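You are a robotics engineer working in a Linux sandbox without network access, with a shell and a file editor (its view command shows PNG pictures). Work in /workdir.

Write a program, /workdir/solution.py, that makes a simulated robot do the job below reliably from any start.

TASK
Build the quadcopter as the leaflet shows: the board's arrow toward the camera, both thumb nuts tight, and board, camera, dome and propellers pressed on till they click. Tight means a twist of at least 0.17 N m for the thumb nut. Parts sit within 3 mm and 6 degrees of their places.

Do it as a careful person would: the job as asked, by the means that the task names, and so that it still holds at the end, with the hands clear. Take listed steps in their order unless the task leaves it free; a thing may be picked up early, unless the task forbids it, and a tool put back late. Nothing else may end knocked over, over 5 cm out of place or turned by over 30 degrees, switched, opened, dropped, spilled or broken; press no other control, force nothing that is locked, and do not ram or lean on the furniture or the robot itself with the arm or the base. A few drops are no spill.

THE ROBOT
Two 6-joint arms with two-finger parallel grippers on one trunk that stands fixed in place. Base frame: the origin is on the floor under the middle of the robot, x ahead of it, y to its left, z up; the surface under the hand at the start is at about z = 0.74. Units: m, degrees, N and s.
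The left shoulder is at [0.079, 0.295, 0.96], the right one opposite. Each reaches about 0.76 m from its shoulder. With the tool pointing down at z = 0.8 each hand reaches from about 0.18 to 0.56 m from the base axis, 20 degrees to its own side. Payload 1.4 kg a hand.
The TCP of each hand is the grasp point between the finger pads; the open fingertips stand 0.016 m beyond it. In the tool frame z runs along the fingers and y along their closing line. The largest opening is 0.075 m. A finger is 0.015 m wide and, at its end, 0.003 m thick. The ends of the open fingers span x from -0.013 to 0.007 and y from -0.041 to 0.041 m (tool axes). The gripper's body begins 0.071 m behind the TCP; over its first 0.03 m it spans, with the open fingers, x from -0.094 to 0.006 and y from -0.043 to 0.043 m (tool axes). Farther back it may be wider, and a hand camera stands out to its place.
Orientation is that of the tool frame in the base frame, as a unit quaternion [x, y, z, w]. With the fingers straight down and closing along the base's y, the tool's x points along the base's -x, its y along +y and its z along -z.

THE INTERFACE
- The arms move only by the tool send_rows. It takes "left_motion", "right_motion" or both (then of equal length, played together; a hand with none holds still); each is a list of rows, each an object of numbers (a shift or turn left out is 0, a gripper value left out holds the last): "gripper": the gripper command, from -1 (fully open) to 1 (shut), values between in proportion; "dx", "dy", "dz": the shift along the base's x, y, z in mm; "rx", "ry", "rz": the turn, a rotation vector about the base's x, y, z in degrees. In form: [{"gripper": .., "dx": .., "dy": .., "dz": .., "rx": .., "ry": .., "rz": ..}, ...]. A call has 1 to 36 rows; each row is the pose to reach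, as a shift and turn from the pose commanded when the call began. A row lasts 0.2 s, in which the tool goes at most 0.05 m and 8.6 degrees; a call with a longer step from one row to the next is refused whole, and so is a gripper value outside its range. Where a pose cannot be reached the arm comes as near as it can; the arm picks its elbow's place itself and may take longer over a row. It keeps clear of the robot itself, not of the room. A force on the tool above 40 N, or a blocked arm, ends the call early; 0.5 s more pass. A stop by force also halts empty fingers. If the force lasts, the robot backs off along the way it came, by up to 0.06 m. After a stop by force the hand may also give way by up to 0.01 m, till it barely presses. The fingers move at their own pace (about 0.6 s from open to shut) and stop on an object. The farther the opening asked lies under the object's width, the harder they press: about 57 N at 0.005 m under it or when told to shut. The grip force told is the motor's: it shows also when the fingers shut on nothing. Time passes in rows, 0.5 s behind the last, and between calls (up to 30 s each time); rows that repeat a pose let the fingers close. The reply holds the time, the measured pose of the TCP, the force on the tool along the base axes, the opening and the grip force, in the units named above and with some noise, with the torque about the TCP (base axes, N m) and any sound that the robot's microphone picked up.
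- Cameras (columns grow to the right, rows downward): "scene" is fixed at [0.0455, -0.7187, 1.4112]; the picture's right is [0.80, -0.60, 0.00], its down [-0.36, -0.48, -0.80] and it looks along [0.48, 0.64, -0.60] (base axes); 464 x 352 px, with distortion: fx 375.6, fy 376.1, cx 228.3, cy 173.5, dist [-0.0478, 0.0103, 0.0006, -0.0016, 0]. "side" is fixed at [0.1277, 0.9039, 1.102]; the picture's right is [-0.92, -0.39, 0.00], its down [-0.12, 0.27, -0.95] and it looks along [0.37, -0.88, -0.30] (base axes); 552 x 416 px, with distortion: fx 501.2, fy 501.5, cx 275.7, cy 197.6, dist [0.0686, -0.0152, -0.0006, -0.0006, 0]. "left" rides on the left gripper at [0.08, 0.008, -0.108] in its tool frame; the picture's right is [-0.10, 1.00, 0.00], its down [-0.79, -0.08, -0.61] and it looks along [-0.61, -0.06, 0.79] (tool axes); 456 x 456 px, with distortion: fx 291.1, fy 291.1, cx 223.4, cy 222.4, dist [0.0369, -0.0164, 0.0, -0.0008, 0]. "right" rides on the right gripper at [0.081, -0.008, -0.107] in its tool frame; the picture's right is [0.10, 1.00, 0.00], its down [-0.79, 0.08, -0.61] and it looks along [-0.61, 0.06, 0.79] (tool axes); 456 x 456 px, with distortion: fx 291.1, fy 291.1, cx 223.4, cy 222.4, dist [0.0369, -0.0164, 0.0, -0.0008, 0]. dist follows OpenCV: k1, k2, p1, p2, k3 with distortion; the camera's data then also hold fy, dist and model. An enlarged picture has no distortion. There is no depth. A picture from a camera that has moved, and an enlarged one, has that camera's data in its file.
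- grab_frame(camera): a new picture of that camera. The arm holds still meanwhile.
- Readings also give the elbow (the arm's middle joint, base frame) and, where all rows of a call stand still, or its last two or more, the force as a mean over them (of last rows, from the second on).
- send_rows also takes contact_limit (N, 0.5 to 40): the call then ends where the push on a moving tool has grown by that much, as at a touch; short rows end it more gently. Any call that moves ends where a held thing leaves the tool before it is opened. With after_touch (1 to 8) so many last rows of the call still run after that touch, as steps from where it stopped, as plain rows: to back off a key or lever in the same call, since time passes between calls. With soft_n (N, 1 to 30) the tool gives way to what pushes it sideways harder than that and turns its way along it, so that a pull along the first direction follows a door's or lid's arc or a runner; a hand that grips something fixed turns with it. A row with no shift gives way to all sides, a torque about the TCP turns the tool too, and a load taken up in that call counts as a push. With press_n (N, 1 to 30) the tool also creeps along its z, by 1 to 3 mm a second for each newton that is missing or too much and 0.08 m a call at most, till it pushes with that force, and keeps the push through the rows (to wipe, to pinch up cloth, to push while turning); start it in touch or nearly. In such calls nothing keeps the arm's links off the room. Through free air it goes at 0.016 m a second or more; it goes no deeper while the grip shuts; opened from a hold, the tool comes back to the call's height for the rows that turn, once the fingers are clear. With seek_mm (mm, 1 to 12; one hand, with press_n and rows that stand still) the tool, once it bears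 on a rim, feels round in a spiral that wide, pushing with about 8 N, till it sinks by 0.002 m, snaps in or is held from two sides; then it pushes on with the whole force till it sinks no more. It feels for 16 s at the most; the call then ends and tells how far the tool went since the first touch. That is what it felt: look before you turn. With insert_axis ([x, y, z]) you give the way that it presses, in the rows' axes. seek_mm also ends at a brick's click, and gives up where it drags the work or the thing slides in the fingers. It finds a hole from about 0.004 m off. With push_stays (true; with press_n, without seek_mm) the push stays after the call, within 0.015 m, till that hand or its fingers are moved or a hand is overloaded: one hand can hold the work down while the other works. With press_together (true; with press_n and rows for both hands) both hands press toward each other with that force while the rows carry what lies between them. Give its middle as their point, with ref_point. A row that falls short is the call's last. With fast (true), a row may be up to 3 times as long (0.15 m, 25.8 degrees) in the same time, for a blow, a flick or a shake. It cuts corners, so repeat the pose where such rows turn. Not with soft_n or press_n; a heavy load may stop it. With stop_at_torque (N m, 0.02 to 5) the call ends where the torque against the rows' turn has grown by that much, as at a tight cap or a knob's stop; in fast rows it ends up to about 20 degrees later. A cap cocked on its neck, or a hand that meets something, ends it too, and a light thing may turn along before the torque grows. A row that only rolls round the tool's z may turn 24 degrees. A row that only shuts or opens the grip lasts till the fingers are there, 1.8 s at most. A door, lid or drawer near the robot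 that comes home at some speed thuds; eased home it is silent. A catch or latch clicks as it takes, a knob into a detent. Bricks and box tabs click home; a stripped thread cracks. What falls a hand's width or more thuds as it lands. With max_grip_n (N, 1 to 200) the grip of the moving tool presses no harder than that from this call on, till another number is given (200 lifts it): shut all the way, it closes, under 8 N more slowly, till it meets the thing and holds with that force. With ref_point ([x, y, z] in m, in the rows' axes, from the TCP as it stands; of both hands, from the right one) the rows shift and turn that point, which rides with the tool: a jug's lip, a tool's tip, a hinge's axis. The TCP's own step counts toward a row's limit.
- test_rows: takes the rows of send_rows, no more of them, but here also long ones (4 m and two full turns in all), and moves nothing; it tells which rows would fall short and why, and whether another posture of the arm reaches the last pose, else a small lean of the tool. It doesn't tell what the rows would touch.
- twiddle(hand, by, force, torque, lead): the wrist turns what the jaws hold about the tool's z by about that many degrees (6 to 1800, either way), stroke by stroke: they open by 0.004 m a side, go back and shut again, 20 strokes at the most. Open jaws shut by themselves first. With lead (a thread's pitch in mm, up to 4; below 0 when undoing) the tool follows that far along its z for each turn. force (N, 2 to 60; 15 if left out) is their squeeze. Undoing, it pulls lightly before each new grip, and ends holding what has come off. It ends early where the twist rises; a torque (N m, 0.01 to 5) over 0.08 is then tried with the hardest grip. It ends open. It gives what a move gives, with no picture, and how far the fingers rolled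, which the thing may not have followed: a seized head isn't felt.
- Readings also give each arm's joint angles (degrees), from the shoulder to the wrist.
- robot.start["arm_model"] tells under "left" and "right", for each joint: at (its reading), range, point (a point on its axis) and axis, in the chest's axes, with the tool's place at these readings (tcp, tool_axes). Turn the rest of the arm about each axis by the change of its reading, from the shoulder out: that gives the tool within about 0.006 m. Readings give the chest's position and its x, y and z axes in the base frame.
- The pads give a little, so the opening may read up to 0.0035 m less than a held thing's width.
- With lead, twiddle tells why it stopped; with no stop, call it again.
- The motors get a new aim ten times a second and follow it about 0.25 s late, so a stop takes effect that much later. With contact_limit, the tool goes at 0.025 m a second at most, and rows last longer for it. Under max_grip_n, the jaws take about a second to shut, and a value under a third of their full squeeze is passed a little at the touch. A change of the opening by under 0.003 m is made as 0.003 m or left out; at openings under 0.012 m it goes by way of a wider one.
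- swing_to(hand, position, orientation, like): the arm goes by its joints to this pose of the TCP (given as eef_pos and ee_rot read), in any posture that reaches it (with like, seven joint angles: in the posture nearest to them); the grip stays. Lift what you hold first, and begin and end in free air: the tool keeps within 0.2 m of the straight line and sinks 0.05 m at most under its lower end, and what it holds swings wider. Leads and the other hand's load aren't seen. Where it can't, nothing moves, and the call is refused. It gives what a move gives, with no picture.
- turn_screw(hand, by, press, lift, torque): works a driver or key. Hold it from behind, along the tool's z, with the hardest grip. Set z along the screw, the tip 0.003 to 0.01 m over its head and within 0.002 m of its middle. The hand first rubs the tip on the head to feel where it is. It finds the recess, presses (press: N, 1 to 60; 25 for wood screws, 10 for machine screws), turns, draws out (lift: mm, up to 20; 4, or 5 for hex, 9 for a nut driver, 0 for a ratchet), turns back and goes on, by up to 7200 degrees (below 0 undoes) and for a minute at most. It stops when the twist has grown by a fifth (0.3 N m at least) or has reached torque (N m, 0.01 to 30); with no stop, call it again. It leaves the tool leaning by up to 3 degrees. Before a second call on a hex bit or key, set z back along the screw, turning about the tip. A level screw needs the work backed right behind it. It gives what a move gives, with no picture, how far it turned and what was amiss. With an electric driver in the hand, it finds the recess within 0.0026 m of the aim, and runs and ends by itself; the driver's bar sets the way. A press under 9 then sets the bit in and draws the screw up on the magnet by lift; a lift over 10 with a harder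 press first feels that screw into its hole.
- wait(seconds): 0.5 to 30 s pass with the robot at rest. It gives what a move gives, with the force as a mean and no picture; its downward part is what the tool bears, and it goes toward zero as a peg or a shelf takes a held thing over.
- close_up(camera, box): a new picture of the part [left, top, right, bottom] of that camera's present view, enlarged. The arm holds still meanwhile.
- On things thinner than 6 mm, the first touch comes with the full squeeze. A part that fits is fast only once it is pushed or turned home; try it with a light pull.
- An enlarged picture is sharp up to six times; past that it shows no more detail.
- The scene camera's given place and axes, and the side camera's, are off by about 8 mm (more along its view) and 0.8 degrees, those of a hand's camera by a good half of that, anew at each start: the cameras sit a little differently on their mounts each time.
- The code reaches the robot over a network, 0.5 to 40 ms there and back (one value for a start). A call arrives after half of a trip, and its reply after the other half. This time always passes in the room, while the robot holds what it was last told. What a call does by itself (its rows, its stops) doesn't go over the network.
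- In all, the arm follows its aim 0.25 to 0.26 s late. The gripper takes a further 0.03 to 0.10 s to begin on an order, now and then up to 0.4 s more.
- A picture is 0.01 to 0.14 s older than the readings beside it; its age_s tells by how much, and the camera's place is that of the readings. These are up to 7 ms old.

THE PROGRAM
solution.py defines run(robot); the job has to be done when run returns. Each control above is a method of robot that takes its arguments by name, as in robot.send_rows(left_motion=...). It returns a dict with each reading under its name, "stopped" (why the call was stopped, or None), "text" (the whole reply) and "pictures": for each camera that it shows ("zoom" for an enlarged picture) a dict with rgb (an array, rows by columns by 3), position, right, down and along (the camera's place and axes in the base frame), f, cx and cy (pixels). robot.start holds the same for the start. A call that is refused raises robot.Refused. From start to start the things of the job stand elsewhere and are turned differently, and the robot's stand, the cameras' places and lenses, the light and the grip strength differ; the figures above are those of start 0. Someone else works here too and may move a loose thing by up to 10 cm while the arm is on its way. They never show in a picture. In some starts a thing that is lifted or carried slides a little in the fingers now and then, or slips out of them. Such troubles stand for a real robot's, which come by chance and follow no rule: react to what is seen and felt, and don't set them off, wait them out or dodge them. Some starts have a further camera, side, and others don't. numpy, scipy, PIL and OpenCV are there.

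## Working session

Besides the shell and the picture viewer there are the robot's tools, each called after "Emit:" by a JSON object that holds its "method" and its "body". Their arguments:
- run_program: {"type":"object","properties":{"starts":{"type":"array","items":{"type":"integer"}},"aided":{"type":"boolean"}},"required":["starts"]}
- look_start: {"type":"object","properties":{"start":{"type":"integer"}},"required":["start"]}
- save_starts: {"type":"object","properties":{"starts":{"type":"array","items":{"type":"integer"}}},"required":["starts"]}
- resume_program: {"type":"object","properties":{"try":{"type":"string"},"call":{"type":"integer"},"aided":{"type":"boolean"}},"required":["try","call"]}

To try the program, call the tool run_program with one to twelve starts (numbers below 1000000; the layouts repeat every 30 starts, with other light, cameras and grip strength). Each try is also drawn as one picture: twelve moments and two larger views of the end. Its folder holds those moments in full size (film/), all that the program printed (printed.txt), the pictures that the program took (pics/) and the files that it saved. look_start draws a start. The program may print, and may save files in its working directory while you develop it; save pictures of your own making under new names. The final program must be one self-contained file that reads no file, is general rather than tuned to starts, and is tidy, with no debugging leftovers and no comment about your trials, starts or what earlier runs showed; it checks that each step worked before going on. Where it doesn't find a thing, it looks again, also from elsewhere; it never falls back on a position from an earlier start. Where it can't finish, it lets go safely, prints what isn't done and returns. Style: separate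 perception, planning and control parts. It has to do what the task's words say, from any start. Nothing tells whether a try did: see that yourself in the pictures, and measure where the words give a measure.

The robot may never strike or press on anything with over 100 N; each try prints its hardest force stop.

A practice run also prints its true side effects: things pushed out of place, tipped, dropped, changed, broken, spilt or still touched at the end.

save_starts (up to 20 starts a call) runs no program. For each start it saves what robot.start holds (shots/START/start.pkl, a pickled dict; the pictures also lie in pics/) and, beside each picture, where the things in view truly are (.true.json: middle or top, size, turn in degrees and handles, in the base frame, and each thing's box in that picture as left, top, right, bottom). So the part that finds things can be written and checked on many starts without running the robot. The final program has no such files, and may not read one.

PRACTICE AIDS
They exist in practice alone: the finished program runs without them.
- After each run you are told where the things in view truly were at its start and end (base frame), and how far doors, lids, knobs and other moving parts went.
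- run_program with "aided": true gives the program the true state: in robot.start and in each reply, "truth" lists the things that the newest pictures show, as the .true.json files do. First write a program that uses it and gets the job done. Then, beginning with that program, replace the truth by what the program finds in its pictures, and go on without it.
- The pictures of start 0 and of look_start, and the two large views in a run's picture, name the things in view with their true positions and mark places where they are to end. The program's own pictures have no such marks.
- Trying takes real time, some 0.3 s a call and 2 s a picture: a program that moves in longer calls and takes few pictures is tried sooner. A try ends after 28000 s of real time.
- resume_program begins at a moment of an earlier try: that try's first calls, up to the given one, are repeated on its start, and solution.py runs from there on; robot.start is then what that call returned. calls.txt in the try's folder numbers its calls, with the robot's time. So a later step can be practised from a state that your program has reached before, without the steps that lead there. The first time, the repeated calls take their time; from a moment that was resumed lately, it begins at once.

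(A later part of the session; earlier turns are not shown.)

```bash
cd /workdir && cat src/h_plan.py
```

```text
# ======================================================================================
# Planning: grips, room for the gripper, and places on the table
# ======================================================================================

# How high over its seat a part first meets its fit, and how high it rests until it is fastened (mm).
FITS = {'camera': (4.5, 1.5), 'board': (4.5, 1.3), 'arm': (11, 0), 'plate': (18.3, 0.5), 'nut': (14.3, 6),
        'guard': (19.5, 0), 'prop': (8, 1.5), 'battery': (13, 0), 'dome': (7, 1.5)}
CLICKING = ('camera', 'board', 'prop', 'dome')


class Seat:
    """A place that the leaflet shows for a part: a pose on the hub, or on the part in another seat."""

    def __init__(self, base, kind, colour, x=0.0, y=0.0, z=0.0, yaw=0.0):
        self.base, self.kind, self.colour = base, kind, colour
        self.local = place(yaw=yaw) @ place(x * MM, y * MM, z * MM)
        self.entry, self.rest = np.array(FITS[kind]) * MM
        self.part, self.done = None, False

    def __str__(self):
        return f'{self.colour} {self.kind}'

    @property
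    def parent(self):
        return self.base.part if isinstance(self.base, Seat) else self.base

    @property
    def T(self):
        return self.parent.T @ self.local

    def poses(self):
        """All poses of a part that fill this seat."""
        return [self.T @ place(yaw=yaw) for yaw in range(0, 360, PERIODS.get(self.kind, 360) or 30)]

    def is_filled(self, off):
        """Whether a part that lies off this seat by a twist is in it, fastened or not."""
        turned = abs(off[5]) if PERIODS.get(self.kind, 360) and self.kind != 'prop' else 0
        return (length(off[:2]) < 2.5 * MM and off[2] < 2 * MM + (0 if self.done else self.rest)
                and max(length(off[3:5]), turned) < 5 * DEG)


def leaflet(hub):
    """The seats, step by step. The hub's camera is toward its -y, and the board's arrow toward the board's -y."""
    arms = {yaw: Seat(hub, 'arm', colour, REACH, yaw=yaw) for yaw, colour in ARM_COLOURS.items()}
    plate = Seat(hub, 'plate', 'black', 0, 0, BEAM)
    return [[Seat(hub, 'camera', 'red', 0, SOCKET_AT, DECK)], [Seat(hub, 'board', 'green', 0, 0, DECK)],
            list(arms.values()),
            [plate],
            [Seat(hub, 'nut', 'purple', side * STUD, 0, PLATE) for side in (-1, 1)],
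            [Seat(arm, 'guard', 'yellow', 0, 0, BEAM) for arm in arms.values()],
            [Seat(arm, 'prop', PROP_COLOURS[yaw], 0, 0, MOTOR) for yaw, arm in arms.items()],
            [Seat(plate, 'battery', 'teal', 0, 0, PLATE - BEAM)], [Seat(hub, 'dome', 'white', 0, MAST_AT, MAST)]]


ANY = tuple(range(0, 360, 15))
TILTS = (-10, 0, 8, 16, 24, 32, 40, 48)
# Where a part may be pinched: the middle and the fingertips' height (mm), the width (mm), the headings, and a cost.
HOLDS = {
    'hub': [((0, MAST_AT, 30), 11.8, ANY, 0)],
    'camera': [((0, 0, 8), 22, (90, 270), 0), ((0, -5.5, 6), 29, (0, 180), 3)],
    'board': [((0, 0, 6.2), 36, (0, 90, 180, 270), 0)],
    'arm': [((-52, 0, 13), 16, (0, 180), 0), ((0, 0, 26.5), 27.9, ANY, 0.5)],
    'plate': [((0, 0, 7), 44.2, (90, 270), 0)],
    'nut': [((0, 0, 9), 24.6, ANY, 0)],
    'guard': [((0, 0, 2.5), 39.2, ANY, 0), ((0, 0, 6.5), 39.2, ANY, 1.5)],
    'prop': [((0, 0, 3), 15, ANY, 0), ((0, 0, 9.8), 15, ANY, 3)],
    'battery': [((0, 0, 15), 36.7, (90, 270), 0)],
    'dome': [((0, 0, 2.5), 34.1, ANY, 0)],
}
PINCH = np.array([1, 0, 10]) * MM
FINGERTIP = np.array([(6.8, 0, 15), (5.1, 0, 16), (-3.3, 0, 16), (-5.4, 0, 15)]) * MM
# The room left beside each finger when taking a part, and when letting it go.
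TAKE_GAP, LEAVE_GAP = 6 * MM, 4 * MM
NUT_OPENING = 0.036


def gripper_points():
    """Points along the edges of the shut gripper and of its camera, and how each moves with the opening."""
    camera, rails = box(74, 103, -20, 20, -137, -105, 'black'), box(-94, 7, -52, 52, -71, -58, 'black')
    model = Model([Solid(solid.rings, solid.colour) for solid in gripper_solids(0) + [camera, rails]])
    points, slides = [], []
    for a, b in model.edges[:, :2]:
        solid = np.searchsorted(model.first_corner, a, side='right') - 1
        hull, ends = model.hulls(model.corners)[solid], model.corners[[a, b]]
        finger, count = abs(hull[:, 1].mean()) > 0.5 * MM and np.ptp(hull[:, 1]) < 30 * MM, length(ends[1] - ends[0])
        points.append(np.linspace(*ends, int(count / (4 * MM if ends[0, 2] > -30 * MM else 10 * MM)) + 2))
        slides.append(np.full(len(points[-1]), np.sign(hull[:, 1].mean()) / 2 if finger else 0.0))
    points, slides = np.vstack(points), np.concatenate(slides)
    keep = np.unique(np.c_[np.rint(points / (2 * MM)), slides], axis=0, return_index=True)[1]
    return points[keep], np.outer(slides[keep], (0, 1, 0))


GRIPPER_POINTS, GRIPPER_SLIDES = gripper_points()


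def gripper_cloud(tools, openings):
    """The gripper's points at each of many tool poses."""
    points = GRIPPER_POINTS + GRIPPER_SLIDES * np.reshape(openings, (-1, 1, 1))
    return points @ tools[:, :3, :3].transpose(0, 2, 1) + tools[:, None, :3, 3]


def holding_down(hand):
    """The pose on the hub at which a hand's shut fingertips hold it down, leaning out of the other hand's way."""
    spot = np.array([-22 * hand.side, MAST_AT, DECK]) * MM
    return pose(rz(90 - 10 * hand.side) @ rx(-47 * hand.side) @ DOWN, spot) @ place(z=-16 * MM)


class Relief:
    """The heights of some bodies on a grid: what is met by anything that comes straight down."""

    def __init__(self, bodies, corner, size, cell, floor):
        self.corner, self.cell = np.array(corner[:2]), cell
        self.heights = np.full([int(s / cell) for s in size], floor, np.float32)
        hulls = [hull for model, T in bodies for hull in model.hulls(apply(T, model.corners))]
        for hull in sorted(hulls, key=lambda h: h[:, 2].max()):
            cells = np.rint((hull[:, :2] - self.corner)[:, ::-1] / cell * 16).astype(np.int32)
            cv2.fillConvexPoly(self.heights, cv2.convexHull(cells), float(hull[:, 2].max()), shift=4)

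    @classmethod
    def of_table(cls, bodies):
        return cls(bodies, GRID[0, 0], np.array(GRID.shape[:2]) * CELL + 1e-6, CELL / 2, TABLE - 3 * MM)

    def grown(self, by):
        wider = copy.copy(self)
        wider.heights = cv2.dilate(self.heights, disc(round(by / self.cell)))
        return wider

    def under(self, points):
        cells = np.rint((points[..., :2] - self.corner) / self.cell).astype(int)
        return self.heights[tuple(np.clip(cells[..., k], 0, self.heights.shape[k] - 1) for k in (0, 1))]

    def clearance(self, clouds):
        return (clouds[..., 2] - self.under(clouds)).min(axis=-1)


class Grips:
    """All ways to hold one kind of part: tool poses in its frame, with their widths, tilts and costs."""

    def __init__(self, part):
        rows = []
        for (point, width, headings, cost), tilt in itertools.product(HOLDS[part.kind], TILTS):
            for heading in headings:
                R = aimed((0, 0, 0), heading, tilt)[:3, :3]
                offset = np.r_[(R @ PINCH)[:2], (FINGERTIP @ R[2]).min()]
                rows.append((pose(R, np.array(point) * MM - offset), width * MM, tilt, cost + abs(tilt) / 12 + (tilt < 0)))
        tools, widths, tilts, costs = (np.array(column) for column in zip(*rows))
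        own = Relief([(part.model, np.eye(4))], (-0.12, -0.12), (0.24, 0.24), 0.5 * MM, -1.0).grown(1.5 * MM)
        fits = np.all([own.clearance(gripper_cloud(tools, widths + 2 * gap)) > 1 * MM for gap in (3 * MM, TAKE_GAP)], axis=0)
        self.tools, self.widths, self.tilts, self.costs = tools[fits], widths[fits], tilts[fits], costs[fits]

    def as_held(self, part, level):
        """The grip with which a part is held. If it need not be level, also those with which it would be."""
        held, pitches = copy.copy(self), np.array([0] if level else [0, -6, 6, -12, 12, -20, 20, -30, 30])
        held.tools = np.array([inv(part.local) @ pose(ry(pitch)) for pitch in pitches])
        held.widths, held.costs = np.full(len(pitches), part.parent.opening), np.abs(pitches) / 3
        held.tilts = np.array([180 - tilt_of(tool) for tool in held.tools])
        return held


class Room:
    """Rates tool poses by the arm's reach and by how near the gripper comes to things."""

    def __init__(self, bodies, unknown, least):
        self.relief, self.least = Relief.of_table(bodies), least
        self.margins = [self.relief.grown(by * MM) for by in (2, 6, 10)]
        self.unknown = unknown

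    def costs(self, hand, tools, openings):
        """The cost of coming straight down to each pose; infinite where that can't be done."""
        tools, openings = tools.reshape(-1, 4, 4), np.broadcast_to(openings, tools.shape[:-2]).ravel()
        margin = np.minimum(hand.gauge.margin(tools), hand.gauge.margin(raised(tools, 0.07)))
        costs, within = np.full(len(tools), np.inf), np.nonzero(margin > 0)[0]
        clouds = gripper_cloud(tools[within], openings[within])
        tight = [relief.clearance(clouds) < self.least for relief in self.margins]
        trunk = np.any((clouds[..., 0] < 0.15) & (np.abs(clouds[..., 1]) < 0.2), axis=1)
        unknown = np.mean(clouds[..., 2] < self.unknown.under(clouds), axis=1)
        roll = np.abs(hand.linkage.solve(tools[within])[:, 5])
        costs[within] = np.where(tight[0] | trunk, np.inf, 2.5 * tight[1] + tight[2] + 8 * np.sqrt(unknown)
                                 + 0.15 * np.maximum(12 - margin[within], 0) + (roll / 110) ** 2)
        return costs


class Move:
    """Which hand takes which part with which grip, and the pose that it brings it to.

    A move with a seat mounts the part there; one with a stroke rakes it over the table by that shift of the hand.
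    """

    def __init__(self, cost, hand, part, tool, width, goal, stroke=None):
        self.cost, self.hand, self.part, self.tool, self.width, self.goal = cost, hand, part, tool, width, goal
        self.seat, self.stroke = None, stroke


def footprint(part):
    """Points that cover the outline of a part from above, in its own frame."""
    own = Relief([(part.model, np.eye(4))], (-0.12, -0.12), (0.24, 0.24), 1 * MM, -1.0)
    return np.unique(np.rint((np.argwhere(own.heights > 0) * own.cell + own.corner) / (4 * MM)), axis=0) * 4 * MM


def hooks(part, toward):
    """Poses at which the shut fingertips stand behind an edge of a part, the spots that they catch, and a cost."""
    own, heading = Relief.of_table([(part.model, part.T)]), math.degrees(math.atan2(-toward[1], -toward[0]))
    own.heights = np.maximum(own.heights, TABLE + 0.5 * MM)
    near, far, fingers = own.grown(2 * MM), own.grown(4 * MM), GRIPPER_POINTS[GRIPPER_POINTS[:, 2] > -40 * MM]
    steps, across = np.arange(-0.08, 0.08, 0.004), np.cross(toward, (0, 0, 1))
    shifts = np.array([pose(None, (x, y, 0)) for x in steps for y in steps])
    for roll, tilt in itertools.product((0, 90, -90), (24, 32, 40, 46, 52, 58)):
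        tools = shifts @ aimed(part.middle, heading, tilt) @ place(yaw=roll)
        tools[:, 2, 3] += 1 * MM - far.clearance(fingers @ tools[0, :3, :3].T + tools[:, None, :3, 3])
        drawn = fingers @ tools[0, :3, :3].T + tools[:, None, :3, 3] + 0.018 * toward
        depths = -np.max([near.clearance(drawn + aside * MM * across) for aside in (-10, -5, 0, 5, 10)], axis=0)
        for k in np.nonzero(depths > 3 * MM)[0]:
            spot = drawn[k, np.argmax(near.under(drawn[k]) - drawn[k, :, 2])]
            yield tools[k], spot, tilt / 12 + 400 * max(8 * MM - depths[k], 0) + 100 * (drawn[k, :, 2].min() - TABLE)


def slide(part, spot, step):
    """The poses that a part takes on the table while a spot of it is drawn along, step by step."""
    T, local, corners = part.T, apply(inv(part.T), spot), part.model.corners[:, :2]
    for count in itertools.count(1):
        lever = T[:2, :2] @ (local[:2] - corners.mean(axis=0))
        yaw = (lever[0] * step[1] - lever[1] * step[0]) / (corners.var(axis=0).sum() + lever @ lever)
        T = place(*(spot + count * step)[:2], TABLE, yaw_of(T) + yaw / DEG) @ place(*-local[:2])
        yield T


class Planner:
    """Chooses the moves that fill the seats, and those that make way for them; it shuns what has failed before."""

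    def __init__(self, scene):
        self.scene, self.site, self.failures = scene, None, []
        self.grips = {part.kind: Grips(part) for part in {p.kind: p for p in scene.parts}.values()}
        # Wherever the table is not known to be bare, a thing may stand on it.
        self.unknown = Relief([], GRID[0, 0], np.array(GRID.shape[:2]) * CELL + 1e-6, CELL, 0)
        self.unknown.heights[~scene.bare] = TABLE + 0.13

    def room(self, without, least=2 * MM):
        """The room among all parts but one. A grip that is already taken gets by with less clearance."""
        parts = [p for p in self.scene.parts if p.root.state == 'loose' and not (p is without or p.rides_on(without))]
        return Room([(p.model, p.T) for p in parts], self.unknown, -0.5 * MM if without.state == 'held' else least)

    def _takes(self, room, part, level):
        """The grips that a part may be held with, and what each costs with each hand."""
        grips = self.grips[part.kind]
        if part.state == 'held':
            held = grips.as_held(part, level)
            return held, {part.parent: held.costs}
        takes = {hand: grips.costs + room.costs(hand, part.T @ grips.tools, grips.widths + 2 * TAKE_GAP)
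                 for hand in self.scene.hands}
        for failure in (failure for failure in self.failures if failure.part is part):
            takes[failure.hand] += 1.5 * (np.sum(grips.tools[:, :3, :3] * failure.tool[:3, :3], axis=(1, 2)) > 2.97)
        return grips, takes

    def direct(self, part, goals, steepest):
        """The best move of a part to any of some poses, with the tool tilted by no more than steepest; or None."""
        room, best = self.room(part), None
        grips, hands = self._takes(room, part, True)
        for hand, takes in hands.items():
            usable = np.nonzero(np.isfinite(takes) & (np.abs(grips.tilts) <= steepest))[0]
            usable = usable[np.argsort(takes[usable])[:60]]
            for goal in goals if len(usable) else ():
                costs = takes[usable] + room.costs(hand, goal @ grips.tools[usable], grips.widths[usable] + 2 * LEAVE_GAP)
                k = usable[np.argmin(costs)]
                if costs.min() < (best.cost if best else np.inf):
                    best = Move(costs.min(), hand, part, grips.tools[k], grips.widths[k], goal)
        return best

    def can_take(self, move):
        """Whether the hand of a move can still come down on its part."""
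        room, opening = self.room(move.part, 0), move.width + 2 * TAKE_GAP - 2 * MM
        return np.isfinite(room.costs(move.hand, (move.part.T @ move.tool)[None], opening)[0])

    def can_leave(self, move, goal):
        """Suits a move to how its part now lies in the fingers, and tells whether there is room at the goal."""
        held = self.grips[move.part.kind].as_held(move.part, move.seat is not None)
        costs = self.room(move.part).costs(move.hand, goal @ held.tools, held.widths + 2 * LEAVE_GAP - 2 * MM)
        move.tool = held.tools[np.argmin(held.costs + costs)]
        return np.isfinite(costs.min()) and not self.blockers(move.part, goal)

    def blockers(self, part, goal):
        """The loose parts that lie where a part is to go."""
        needed = Relief.of_table([(part.model, goal)]).grown(4 * MM)
        return [other for other in self.in_zone(needed) if other is not part]

    def under_holder(self, move):
        """The loose parts that are in the way of the other hand when it holds the hub down for a move."""
        holder = next(hand for hand in self.scene.hands if hand is not move.hand)
        cloud = gripper_cloud((self.scene.hub.T @ holding_down(holder))[None], 0)
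        return [part for part in self.scene.those('loose') if part.kind not in ('hub', 'camera')
                and Relief.of_table([(part.model, part.T)]).grown(10 * MM).clearance(cloud)[0] < 6 * MM]

    def steadying(self, hand, spot):
        """The best grip of a mounted motor that leaves room for the other hand to turn above a spot; or None."""
        grips, moves = self.grips['arm'], []
        openings = grips.widths + 2 * TAKE_GAP
        for arm in self.scene.those('mounted', 'arm'):
            clouds = gripper_cloud(arm.T @ grips.tools, openings)
            apart = np.linalg.norm(clouds[..., :2] - spot[:2], axis=2) + np.maximum(TABLE + 0.1 - clouds[..., 2], 0)
            costs = grips.costs / 2 + self.room(arm).costs(hand, arm.T @ grips.tools, openings)
            costs += np.where(apart.min(axis=1) > 0.115, 150 * np.maximum(0.14 - apart.min(axis=1), 0), np.inf)
            k = np.argmin(costs)
            moves.append(Move(costs[k], hand, arm, grips.tools[k], grips.widths[k], arm.T))
        return min((move for move in moves if np.isfinite(move.cost)), key=lambda move: move.cost, default=None)

    def pushing(self, part):
        """The best way to set the shut fingertips on top of a part; or None."""
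        top = (0, 0, part.model.corners[:, 2].max())
        tools = np.array([aimed(top, heading) @ place(-PINCH[0], 0, -16 * MM) for heading in ANY])
        room = self.room(part)
        moves = [Move(cost, hand, part, tool, 0, part.T) for hand in self.scene.hands
                 for cost, tool in zip(room.costs(hand, part.T @ tools, 0), tools) if np.isfinite(cost)]
        return min(moves, key=lambda move: move.cost, default=None)

    def onward(self, hand, seats):
        """Where to go with a part that is still held after a setback: on to its place if it can, else aside."""
        part, hub, move = hand.held, self.scene.hub, None
        if hub.state != 'unseen' and not hand.refused:
            move = (self.direct(hub, [self.site], 50) if part is hub else
                    self._seating([(seat, part) for seat in seats if str(seat) == str(part) and not seat.part], 26))
        hand.refused = False
        return move or self.aside(part)

    def clear(self, parts, lane=None):
        """A move that sets one of some parts aside, and not into a lane; or None."""
        return next(filter(None, (self.aside(part, lane=lane) for part in parts)), None)

    def rake(self, part):
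        """The best stroke of the shut fingertips that draws a part to where it can be gripped; or None."""
        room, grips, moves = self.room(part), self.grips[part.kind], []
        anyhow = {hand: grips.costs for hand in self.scene.hands}
        for hand in self.scene.hands:
            toward, best = unit((hand.linkage.foot - part.middle) * (1, 1, 0)), {}
            found = [hook for hook in hooks(part, toward) if hand.gauge.margin(hook[0]) > 0]
            costs = room.costs(hand, np.array([tool for tool, _, _ in found]), 0) if found else []
            for (tool, spot, own_cost), cost in zip(found, costs):
                key = tuple(np.rint(spot[:2] / 0.01))
                if cost + own_cost < best.get(key, (np.inf,))[0]:
                    best[key] = cost + own_cost, tool, spot
            for cost, tool, spot in best.values():
                for count, T in zip(range(1, 10), slide(part, spot, 0.01 * toward)):
                    stroke, corners = (0.01 * count + 0.007) * toward, apply(T, part.model.corners)
                    if (room.margins[1].under(corners).max() > TABLE or abs(yaw_of(inv(part.T) @ T)) > 40
                            or np.isinf(room.costs(hand, pose(None, stroke) @ tool, 0)[0])):
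                        break
                    total = cost + 0.1 * count + self._cheapest(room, grips, T, anyhow, TAKE_GAP)[0]
                    moves.append(Move(total, hand, part, inv(part.T) @ tool, 0, T, stroke))
        return min((move for move in moves if np.isfinite(move.cost)), key=lambda move: move.cost, default=None)

    def uncover(self, part):
        """A move toward getting at a part that can't be gripped: it clears the lane before it, or rakes it nearer."""
        offset = min((hand.linkage.foot - part.middle for hand in self.scene.hands), key=length)
        lane = Relief.of_table([(Model([box(-50, 190, -65, 65, 0, 90, 'grey')]),
                                 place(*part.middle[:2], TABLE, math.degrees(math.atan2(offset[1], offset[0]))))])
        others = sorted((other for other in self.in_zone(lane) if other is not part),
                        key=lambda other: length(other.middle - part.middle))
        return (self.rake(part) if length(offset[:2]) > 0.5 else None) or self.clear(others, lane)

    def site_move(self):
        """The next move toward having the hub on its site."""
        hub = self.scene.hub
        return (self.clear(self.in_zone(self.zone(self.site, 95))) or self.direct(hub, [self.site], 24)
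                or self.direct(hub, [self.site], 48) or self.clear(self.in_zone(self.zone(self.site)))
                or self.aside(hub, [self.site], 48) or self.uncover(hub))

    def next_move(self, seats):
        """The best move that fills one of the seats, or else one that prepares for it; None if there is neither."""
        hub, site = self.scene.hub, self.site if self.site is not None else self.choose_site()
        if not self.scene.those('mounted') and (length(hub.T[:2, 3] - site[:2, 3]) > 0.015
                                                or abs(wrap(yaw_of(inv(site) @ hub.T))) > 8):
            return self.site_move()
        self.site = hub.T
        pairs = [(seat, part) for seat in seats for part in self.scene.those('loose', seat.kind, seat.colour)]
        in_the_way = self.in_zone(self.zone(self.scene.hub.T))
        if seats[0].kind not in ('camera', 'board'):
            move = self.clear([part for part in in_the_way if part.kind != seats[0].kind])
            if move:
                return move
        for steepest in (16, 24):
            move = self._seating(pairs, steepest)
            if move:
                return move.part.kind == 'camera' and self.clear(self.under_holder(move)) or move
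            for part in in_the_way + [part for _, part in pairs]:
                goals = [T for seat, same in pairs if same is part for T in seat.poses()[:4]]
                move = self.aside(part, goals, steepest)
                if move:
                    return move
        return next(filter(None, (self.uncover(part) for part in dict.fromkeys(part for _, part in pairs))), None)

    def _seating(self, pairs, steepest):
        """The best move of a part straight into a seat, among some pairs of a seat and a part; or None."""
        moves = []
        for seat, part in pairs:
            move = None if self.blockers(part, seat.T) else self.direct(part, seat.poses(), steepest)
            if move:
                move.seat = seat
                moves.append(move)
        return min(moves, key=lambda move: move.cost, default=None)

    def zone(self, site, radius=None):
        """A relief of the room that the quadcopter needs at a site; with a radius, of that for the hub alone."""
        solids = [prism(circle(0, 0, radius or 105), 0, 90, 'grey')]
        if radius is None:
            solids += [prism(circle(REACH, 0, 72), 0, 90, 'grey').turned(yaw) for yaw in ARM_COLOURS]
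        return Relief.of_table([(Model(solids), site)])

    def in_zone(self, zone):
        return [part for part in self.scene.those('loose') if part.kind != 'hub'
                and zone.under(apply(part.T, part.model.corners)).max() > TABLE]

    def choose_site(self):
        """A place for the hub, near the robot with its mast away from it, for which little must be cleared."""
        def cost(site):
            pods = apply(site, [(x * MM, y * MM, 0) for x, y in circle(0, 0, REACH + 30, 4, 45)])
            return (len(self.in_zone(self.zone(site))) + len(self.in_zone(self.zone(site, 95))) + 20 * abs(site[1, 3])
                    + 20 * site[0, 3] + 5 * np.sum(self.unknown.under(pods) > TABLE))

        self.site = min((place(x, y, TABLE, -90) for x in (0.355, 0.365, 0.375, 0.385, 0.4)
                         for y in (-0.04, -0.02, 0, 0.02, 0.04)), key=cost)
        return self.site

    def aside(self, part, goals=(), steepest=0, lane=None):
        """The best move of a part to a free place off the site, from which it can then go on to one of the goals."""
        room, grips = self.room(part), self.grips[part.kind]
        taken = (room.relief.heights > TABLE) | (self.zone(self.site).heights > TABLE)
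        taken |= cv2.resize(self.unknown.heights, taken.shape[::-1], interpolation=cv2.INTER_NEAREST) > TABLE
        if lane is not None:
            taken |= lane.heights > TABLE
        space = copy.copy(room.relief)
        space.heights = cv2.distanceTransform((~taken).astype(np.uint8), cv2.DIST_L2, 3) * space.cell
        spots = np.array([place(x, y, TABLE, yaw) for x in np.arange(0.23, 0.6, 0.02) for y in np.arange(-0.54, 0.55, 0.02)
                          if space.under(np.array([x, y])) > 0.02 for yaw in range(0, 360, 30 if part.period else 360)])
        if not len(spots):
            return None
        gaps = space.under(footprint(part) @ spots[:, :2, :2].transpose(0, 2, 1) + spots[:, None, :2, 3]).min(axis=1)
        crowding = 60 * np.maximum(0.035 - gaps, 0) + 2 * np.linalg.norm(spots[:, :2, 3] - part.T[:2, 3], axis=1)
        for failure in self.failures:
            crowding += 4 * (np.linalg.norm(spots[:, :2, 3] - failure.goal[:2, 3], axis=1) < 0.03)
        onward = {hand: np.min([np.where(np.abs(grips.tilts) <= steepest, grips.costs, np.inf) + room.costs(
            hand, goal @ grips.tools, grips.widths + 2 * LEAVE_GAP) for goal in goals], axis=0) if len(goals)
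            else grips.costs for hand in self.scene.hands}
        (held, takes), reached, best = self._takes(room, part, False), np.zeros(len(spots), bool), None
        for hand, costs in takes.items():
            for k in [k for k in np.argsort(costs)[:24] if np.isfinite(costs[k])]:
                reached |= hand.gauge.margin(spots @ held.tools[k]) > 5
        for index in [i for i in np.argsort(crowding) if gaps[i] > 0.008 and reached[i]][:400]:
            cost, hand, k = self._cheapest(room, held, spots[index], takes, LEAVE_GAP)
            cost += crowding[index]
            if cost < (best.cost if best else np.inf):
                cost += self._cheapest(room, grips, spots[index], onward, TAKE_GAP)[0]
                if cost < (best.cost if best else np.inf):
                    best = Move(cost, hand, part, held.tools[k], held.widths[k], spots[index])
        return best

    @staticmethod
    def _cheapest(room, grips, T, other_costs, gap):
        """The cost, hand and grip that suit a part at T best, given what each costs elsewhere."""
        options = []
        for hand, before in other_costs.items():
            ks = np.argsort(np.where(hand.gauge.margin(T @ grips.tools) > 0, before, np.inf))[:8]
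            total = before[ks] + room.costs(hand, T @ grips.tools[ks], grips.widths[ks] + 2 * gap)
            options.append((total.min(), hand, ks[np.argmin(total)]))
        return min(options, key=lambda option: option[0])
```

```bash
cd /workdir && cat src/d_fit.py src/i_hand.py src/k_run.py
```

```text
# ======================================================================================
# Perception: fitting models to pictures
# ======================================================================================


class View:
    """A picture without distortion, as brightness and colour relative to the table top."""

    MARGIN = 25

    def __init__(self, picture, white):
        rgb = picture['rgb']
        self.f, self.centre = float(picture['f']), np.array([picture['cx'], picture['cy']], float)
        self.size = np.array(rgb.shape[1::-1])
        if np.any(picture.get('dist', 0)):
            lens = np.array([[self.f, 0, self.centre[0]], [0, picture['fy'], self.centre[1]], [0, 0, 1]])
            ideal = np.array([[self.f, 0, self.centre[0]], [0, self.f, self.centre[1]], [0, 0, 1]])
            maps = cv2.initUndistortRectifyMap(lens, np.asarray(picture['dist'], float), None, ideal,
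                                               tuple(self.size), cv2.CV_32FC1)
            rgb = cv2.remap(rgb, *maps, cv2.INTER_CUBIC, borderMode=cv2.BORDER_REPLICATE)
        self.rgb = rgb.astype(np.float32) / np.asarray(white, np.float32)
        self.features = self.rgb @ TO_FEATURE.T
        self._smooth, self._fields = {}, {}

    def pixels(self, points):
        return points[..., :2] / np.maximum(points[..., 2:], 0.005) * self.f + self.centre

    def rays(self, pixels):
        return (np.asarray(pixels, float) - self.centre) / self.f

    def holds(self, pixels, margin=0.0):
        return np.all((pixels >= margin) & (pixels <= self.size - 1 - margin), axis=-1)

    def smooth(self, sigma):
        if sigma not in self._smooth:
            self._smooth[sigma] = cv2.GaussianBlur(self.features, (0, 0), sigma)
        return self._smooth[sigma]

    def field(self, shrink):
        """Softly normalised gradients of the shrunk picture (along x, along y, by doubled angle), with a margin."""
        if shrink not in self._fields:
            image = self.smooth(0.3 + 0.7 * shrink)[::shrink, ::shrink]
            gx, gy = (cv2.Sobel(image, cv2.CV_32F, a, 1 - a) / 8 / (image[..., :1] + 0.25) for a in (1, 0))
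            xx, yy, xy = (gx * gx).sum(axis=2), (gy * gy).sum(axis=2), (gx * gy).sum(axis=2)
            scale = np.sqrt(xx + yy + 0.02 ** 2)[..., None]
            field = np.dstack([gx / scale, gy / scale, np.dstack([xx - yy, 2 * xy]) / scale ** 2])
            self._fields[shrink] = np.pad(field, ((self.MARGIN,) * 2, (self.MARGIN,) * 2, (0, 0)))
        return self._fields[shrink]


class Outline:
    """Points on the edges of a model that a view should show, with the change of colour expected across each."""

    def __init__(self, view, model, T, others=(), spacing=5.0, margin=2.0):
        seen = apply(T, model.corners)
        facing = model.normals @ inv(T)[:3, 3] > model.offsets
        a, b = facing[model.edges[:, 2]], facing[model.edges[:, 3]]
        edge = np.nonzero(((a != b) | (a & b & model.crease)) & (seen[model.edges[:, :2], 2].min(axis=1) > 0.02))[0]
        ends = view.pixels(seen[model.edges[edge, :2]])
        spans = np.linalg.norm(ends[:, 1] - ends[:, 0], axis=1)
        total = np.r_[0, np.cumsum(spans)]
        at = np.arange(spacing / 2, total[-1], spacing)
        k = np.searchsorted(total, at) - 1
        share = ((at - total[k]) / spans[k])[:, None]
        along = (ends[k, 1] - ends[k, 0]) / spans[k, None]
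        normals, edge = np.c_[-along[:, 1], along[:, 0]], edge[k]
        points = model.corners[model.edges[edge, 0]] * (1 - share) + model.corners[model.edges[edge, 1]] * share
        seen = apply(T, points)
        pixels = view.pixels(seen)
        keep = np.nonzero(view.holds(pixels, margin))[0]
        n, own = len(keep), seen[keep, 2]
        sides = np.vstack([pixels[keep] - 1.2 * normals[keep], pixels[keep] + 1.2 * normals[keep]])
        depth, body, feature, normal = cast_all([(model, T), *others], view.rays(sides))
        slack = 0.6 * MM + 4 * own / view.f
        near = np.minimum(depth[:n], depth[n:])
        change = feature[n:] - feature[:n]
        contrast = np.linalg.norm(change, axis=1)
        shaped = (np.sum(normal[:n] * normal[n:], axis=1) < 0.88) | (np.abs(depth[:n] - depth[n:]) > 2 * slack)
        shown = ((np.abs(near - own) < slack) & (np.where(depth[:n] < depth[n:], body[:n], body[n:]) == 0)
                 & ((contrast > 0.05) | shaped))
        keep, contrast, change = keep[shown], contrast[shown], change[shown]
        self.points, self.normals, self.edge, self.share = points[keep], normals[keep], edge[keep], share[keep]
        self.signed = contrast > 0.4
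        self.change = unit(change) * self.signed[:, None]
        self.weights = np.where(self.signed, 1.0, 0.4)

    def __len__(self):
        return len(self.points)

    def slopes(self, view, T):
        """How far each point moves across its edge (pixels) for a twist of the model in its own frame."""
        seen = apply(T, self.points)
        across = np.c_[self.normals, -np.sum(self.normals * seen[:, :2], axis=1) / seen[:, 2]] * view.f / seen[:, 2:]
        across = across @ T[:3, :3]
        return np.c_[across, np.cross(self.points, across)]

    def search(self, view, T, reach, most=3):
        """Offsets (pixels) and strengths of the likeliest edges that lie across each point."""
        sigma = 0.8 if reach < 9 else 1.2
        steps = np.arange(-math.ceil(reach) - 2, math.ceil(reach) + 3, dtype=np.float32)
        pixels = view.pixels(apply(T, self.points))
        lines = pixels[:, None] + steps[None, :, None] * self.normals[:, None]
        along = np.c_[self.normals[:, 1], -self.normals[:, 0]][:, None]
        profile = sum(cv2.remap(view.smooth(sigma), (lines + k * along).astype(np.float32), None, cv2.INTER_LINEAR,
                                borderMode=cv2.BORDER_REPLICATE) for k in (-1.5, 0, 1.5)) / 3
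        slope = (profile[:, 2:] - profile[:, :-2]) / 2
        rise = np.where(self.signed[:, None], np.einsum('nkc,nc->nk', slope, self.change), np.linalg.norm(slope, axis=2))
        left, middle, right = rise[:, :-2], rise[:, 1:-1], rise[:, 2:]
        strength = np.where((middle > left) & (middle >= right), np.maximum(middle, 0), 0) / (profile[:, 2:-2, 0] + 0.25)
        offsets = steps[2:-2] + 0.5 * (left - right) / np.minimum(left - 2 * middle + right, -1e-9)
        best = np.argsort(-strength, axis=1)[:, :most]
        strength = np.take_along_axis(strength, best, axis=1)
        half = np.where(self.signed, 0.045, 0.018)[:, None]
        return (np.where(strength > 0, np.take_along_axis(offsets, best, axis=1), 0.0),
                strength ** 2 / (strength ** 2 + half ** 2))

    def correlate(self, view, T, shrink, reach):
        """How well the outline matches the view at each shift of up to reach pixels, in steps of shrink."""
        r, field = min(math.ceil(reach / shrink), view.MARGIN - 1), view.field(shrink)
        spots = np.rint(view.pixels(apply(T, self.points)) / shrink).astype(int) + view.MARGIN - r
        nx, ny = self.normals[:, :1], self.normals[:, 1:]
        plain = (self.weights * ~self.signed)[:, None]
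        wanted = np.c_[self.change * nx, self.change * ny, (nx * nx - ny * ny) * plain, 2 * nx * ny * plain]
        scores = sum(field[row:row + 2 * r + 1, column:column + 2 * r + 1] @ values
                     for (column, row), values in zip(spots, wanted.astype(np.float32)))
        return scores / self.weights.sum()


class Fit:
    """A model's pose in the camera, the share of its edges that were found there, and their number.

    What the picture alone says is kept as the curvature (information) and the slope (pull) of its log-likelihood.
    """

    def __init__(self, T, score=0.0, count=0.0, information=np.zeros((6, 6)), pull=np.zeros(6)):
        self.T, self.score, self.count, self.information, self.pull = T, score, count, information, pull


def refine(views, model, T, covariance, others=(), reaches=(12, 6, 3), prior=None):
    """Moves the model until its edges lie on those of the views, which share one camera pose."""
    prior, stiffness = T if prior is None else prior, np.linalg.inv(covariance)
    fit = Fit(T)
    for reach in reaches:
        found = []
        for view in views:
            outline = Outline(view, model, T, others, spacing=6.0 if reach > 4 else 4.0)
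            if len(outline):
                found.append((outline.slopes(view, T), *outline.search(view, T, reach), outline.weights))
        if not found:
            return Fit(T)
        slopes, offsets, strengths, weights = (np.concatenate(column) for column in zip(*found))
        away, step = twist_of(inv(prior) @ T), np.zeros(6)
        trust = min(0.5, 60 / weights.sum())
        for sigma in np.geomspace(0.6 * reach, max(0.7, 0.12 * reach), 9):
            misses = offsets - (slopes @ step)[:, None]
            likely = strengths * np.exp(-0.5 * (misses / sigma) ** 2)
            belief = likely / (likely.sum(axis=1, keepdims=True) + 0.15) * weights[:, None] * trust / min(sigma, 2) ** 2
            normal = (slopes * belief.sum(axis=1, keepdims=True)).T @ slopes + stiffness
            step = np.linalg.solve(normal, slopes.T @ (belief * offsets).sum(axis=1) - stiffness @ away)
        T = T @ twist(step)
        misses = offsets - (slopes @ step)[:, None]
        matched = (strengths * np.exp(-0.5 * (misses / 1.5) ** 2)).max(axis=1)
        fit = Fit(T, float(weights @ matched / weights.sum()), float(weights.sum()), normal - stiffness,
                  stiffness @ (away + step))
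    return fit


def shift_into_place(view, model, T, others, reach):
    """Tries the model at all shifts of up to reach pixels; gives the best pose and how well it matches."""
    shrink = int(np.clip(round(reach / 20), 1, 4))
    outline = Outline(view, model, T, others, spacing=2.0 + 1.5 * shrink)
    if len(outline) < 8:
        return T, 0.0
    scores = outline.correlate(view, T, shrink, reach)
    row, column = np.unravel_index(np.argmax(scores), scores.shape)
    middle = apply(T, outline.points).mean(axis=0)
    goal = view.pixels(middle) + (np.array([column, row]) - len(scores) // 2) * shrink
    return pose(turn(np.cross(unit(middle), unit(np.r_[view.rays(goal), 1])))) @ T, float(scores[row, column])
# ======================================================================================
# Control: moving one hand
# ======================================================================================

def camera_pose(picture):
    u, _, vt = np.linalg.svd(np.array([picture['right'], picture['down'], picture['along']], float).T)
    return pose(u @ vt, picture['position'])


class Hand:
    """Moves one tool through true poses, allowing for the arm's errors and for its joints' friction."""

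    def __init__(self, robot, name):
        self.robot, self.name, self.side = robot, name, 1 if name == 'left' else -1
        self.linkage = Linkage(robot.start['arm_model'][name], np.array(robot.start['chest position']))
        self.gauge = Gauge(self.linkage)
        self.friction, self.bias = np.array([0.15, 0.34, 0.15, 0.15, 0.2, 0.22]), np.zeros(6)
        self.held, self.taken, self.width = None, None, None
        self.clicked = self.pressing = self.refused = self.settling = False
        self._note(robot.start)
        self.command, self.in_step = self.read, False
        self.told_mount = inv(self.read) @ camera_pose(robot.start['pictures'][name])
        self.mount, self.white, self.view, self.zoom = self.told_mount, None, None, None

    def _note(self, reply):
        self.reply, self.opening = reply, reply[self.name + '_width']
        self.clicked |= any(sound in str(reply.get('heard')) for sound in ('snap', 'click'))
        self.read = pose(Rotation.from_quat(reply[self.name + '_ee_rot']).as_matrix(), reply[self.name + '_eef_pos'])
        return reply

    @property
    def angles(self):
        return self.linkage.solve(self.read)

    @property
    def T(self):
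        return self.gauge.truly(self.angles)[0]

    @property
    def gripping(self):
        return self.reply[self.name + '_grasp_force'] > 5

    @property
    def holding(self):
        """Whether the fingers still stand as they did on the part that they took."""
        return self.gripping and self.opening > max(self.width - 0.007, 0.004)

    def picture(self, box=None):
        """A picture of this hand's camera, enlarged if a box is given; it also tells the pose as read."""
        if self.settling:
            time.sleep(0.25)
            self.settling = False
        if box is None:
            picture = self.robot.grab_frame(camera=self.name)['pictures'][self.name]
        else:
            picture = self.robot.close_up(camera=self.name, box=box)['pictures']['zoom']
        self.read = camera_pose(picture) @ inv(self.told_mount)
        return picture

    def _rows(self, commands, step):
        """Splits a path of commanded poses into steps that are short enough."""
        before = self.command
        for T in commands:
            shift, swing = T[:3, 3] - before[:3, 3], turn_of(T[:3, :3] @ before[:3, :3].T)
            n = max(1, math.ceil(length(shift) / step), math.ceil(length(swing) / (8.3 * DEG)))
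            yield from (pose(turn(swing * k / n) @ before[:3, :3], before[:3, 3] + shift * k / n)
                        for k in range(1, n + 1))
            before = T

    def _send(self, commands, opening=None, **options):
        rows = []
        for T in commands:
            values = np.r_[(T[:3, 3] - self.command[:3, 3]) / MM, turn_of(T[:3, :3] @ self.command[:3, :3].T) / DEG]
            rows.append(dict(zip(('dx', 'dy', 'dz', 'rx', 'ry', 'rz'), values.round(3).tolist())))
            if opening is not None:
                rows[-1]['gripper'] = float(np.clip(1 - 2 * opening / WIDE, -1, 1))
        reply = self._note(self.robot.send_rows(**{self.name + '_motion': rows}, **options))
        self.command, self.settling = commands[-1], True
        log('rows', self.name, len(rows), options, reply)
        if reply['stopped'] or 'press_n' in options:
            self.command, self.in_step = self.read, False
        elif 'out of reach' in reply['text']:
            self.command, self.in_step = self.linkage.frames(self.angles + self.bias)[0], False
        return reply

    def get_in_step(self):
        """Makes the commanded pose a known one again, if the arm can take it; for free air only."""
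        if not self.in_step:
            T = self.read
            with contextlib.suppress(self.robot.Refused):
                self._note(self.robot.swing_to(hand=self.name, position=T[:3, 3].tolist(),
                                               orientation=Rotation.from_matrix(T[:3, :3]).as_quat().tolist(),
                                               like=self.reply[self.name + '_joint angles']))
                self.command, self.in_step = T, True

    def follow(self, poses, step=0.045, opening=None, free=True, **options):
        """Goes through true poses, by at most step a row; false if the move was stopped."""
        before, lead, commands = self.angles, np.zeros(6), []
        for T in poses:
            q = self.gauge.joints(T)
            lead = np.clip(lead + (q - before) / 0.15, -1, 1)
            commands.append(self.linkage.frames(q + self.bias + lead * self.friction)[0])
            before = q
        rows = list(self._rows(commands, step))
        while rows:
            turned = [length(turn_of(T[:3, :3] @ self.command[:3, :3].T)) > 160 * DEG for T in rows[:36]]
            n = turned.index(True) if any(turned) else len(turned)
            stopped = self._send(rows[:n], opening, **options)['stopped']
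            if stopped:
                # A finger that still touched a part which was let go stops the call as it comes clear.
                return self.held is None and 'left the tool' in stopped and self.line(poses[-1], free=False)
            rows = rows[n:]
        log('Q', self.name, free, self.in_step, self.held is not None, before, self.angles, lead, self.bias, self.friction)
        if free and self.in_step and before[2] > 60:
            miss = np.clip(before - self.angles, -0.4, 0.4)
            self.bias = np.clip(self.bias + 0.15 * miss, -1.5, 1.5)
            self.friction = np.clip(self.friction + 0.1 * miss * lead, 0.03, 1.0)
        return True

    def line(self, goal, step=0.03, **options):
        """Goes to a pose along a straight line."""
        start = self.T
        shift, swing = goal[:3, 3] - start[:3, 3], turn_of(goal[:3, :3] @ start[:3, :3].T)
        n = max(1, math.ceil(length(shift) / step))
        return self.follow([pose(turn(swing * k / n) @ start[:3, :3], start[:3, 3] + shift * k / n)
                            for k in range(1, n + 1)], **options)

    def sweep(self, goal):
        """Poses on the way to a goal, as the joints would go there."""
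        start, end = self.angles, self.gauge.joints(goal)
        poses = [self.gauge.truly(start + (end - start) * s)[0] for s in np.linspace(0, 1, 5)]
        n = 4 * max(max(length(b[:3, 3] - a[:3, 3]) / 0.043, length(turn_of(b[:3, :3] @ a[:3, :3].T)) / (7.6 * DEG))
                    for a, b in zip(poses, poses[1:]))
        return [self.gauge.truly(start + (end - start) * s)[0] for s in np.linspace(0, 1, math.ceil(n) + 2)[1:]]

    def set_opening(self, opening):
        return self._send([self.command], opening)

    def press(self, force):
        """Pushes straight down with a force, which stays until the hand is moved."""
        self._send([self.command] * 12, press_n=force, insert_axis=[0, 0, -1], push_stays=True)
        self.pressing = force > 1

    def ease(self):
        if self.pressing:
            self.press(1)

    def shove(self, force):
        """Pushes down harder than press can, by aiming deep and stopping at a force."""
        self.pressing = self.line(raised(self.T, -0.08), free=False, contact_limit=force)
        self.ease()

    @property
    def torque(self):
        """The torque that resists a clockwise turn about the vertical."""
        return self.reply[self.name + '_torque'][2]


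def run(robot):
    builder = Builder(robot)
    try:
        builder.build()
    finally:
        builder.finish()
```

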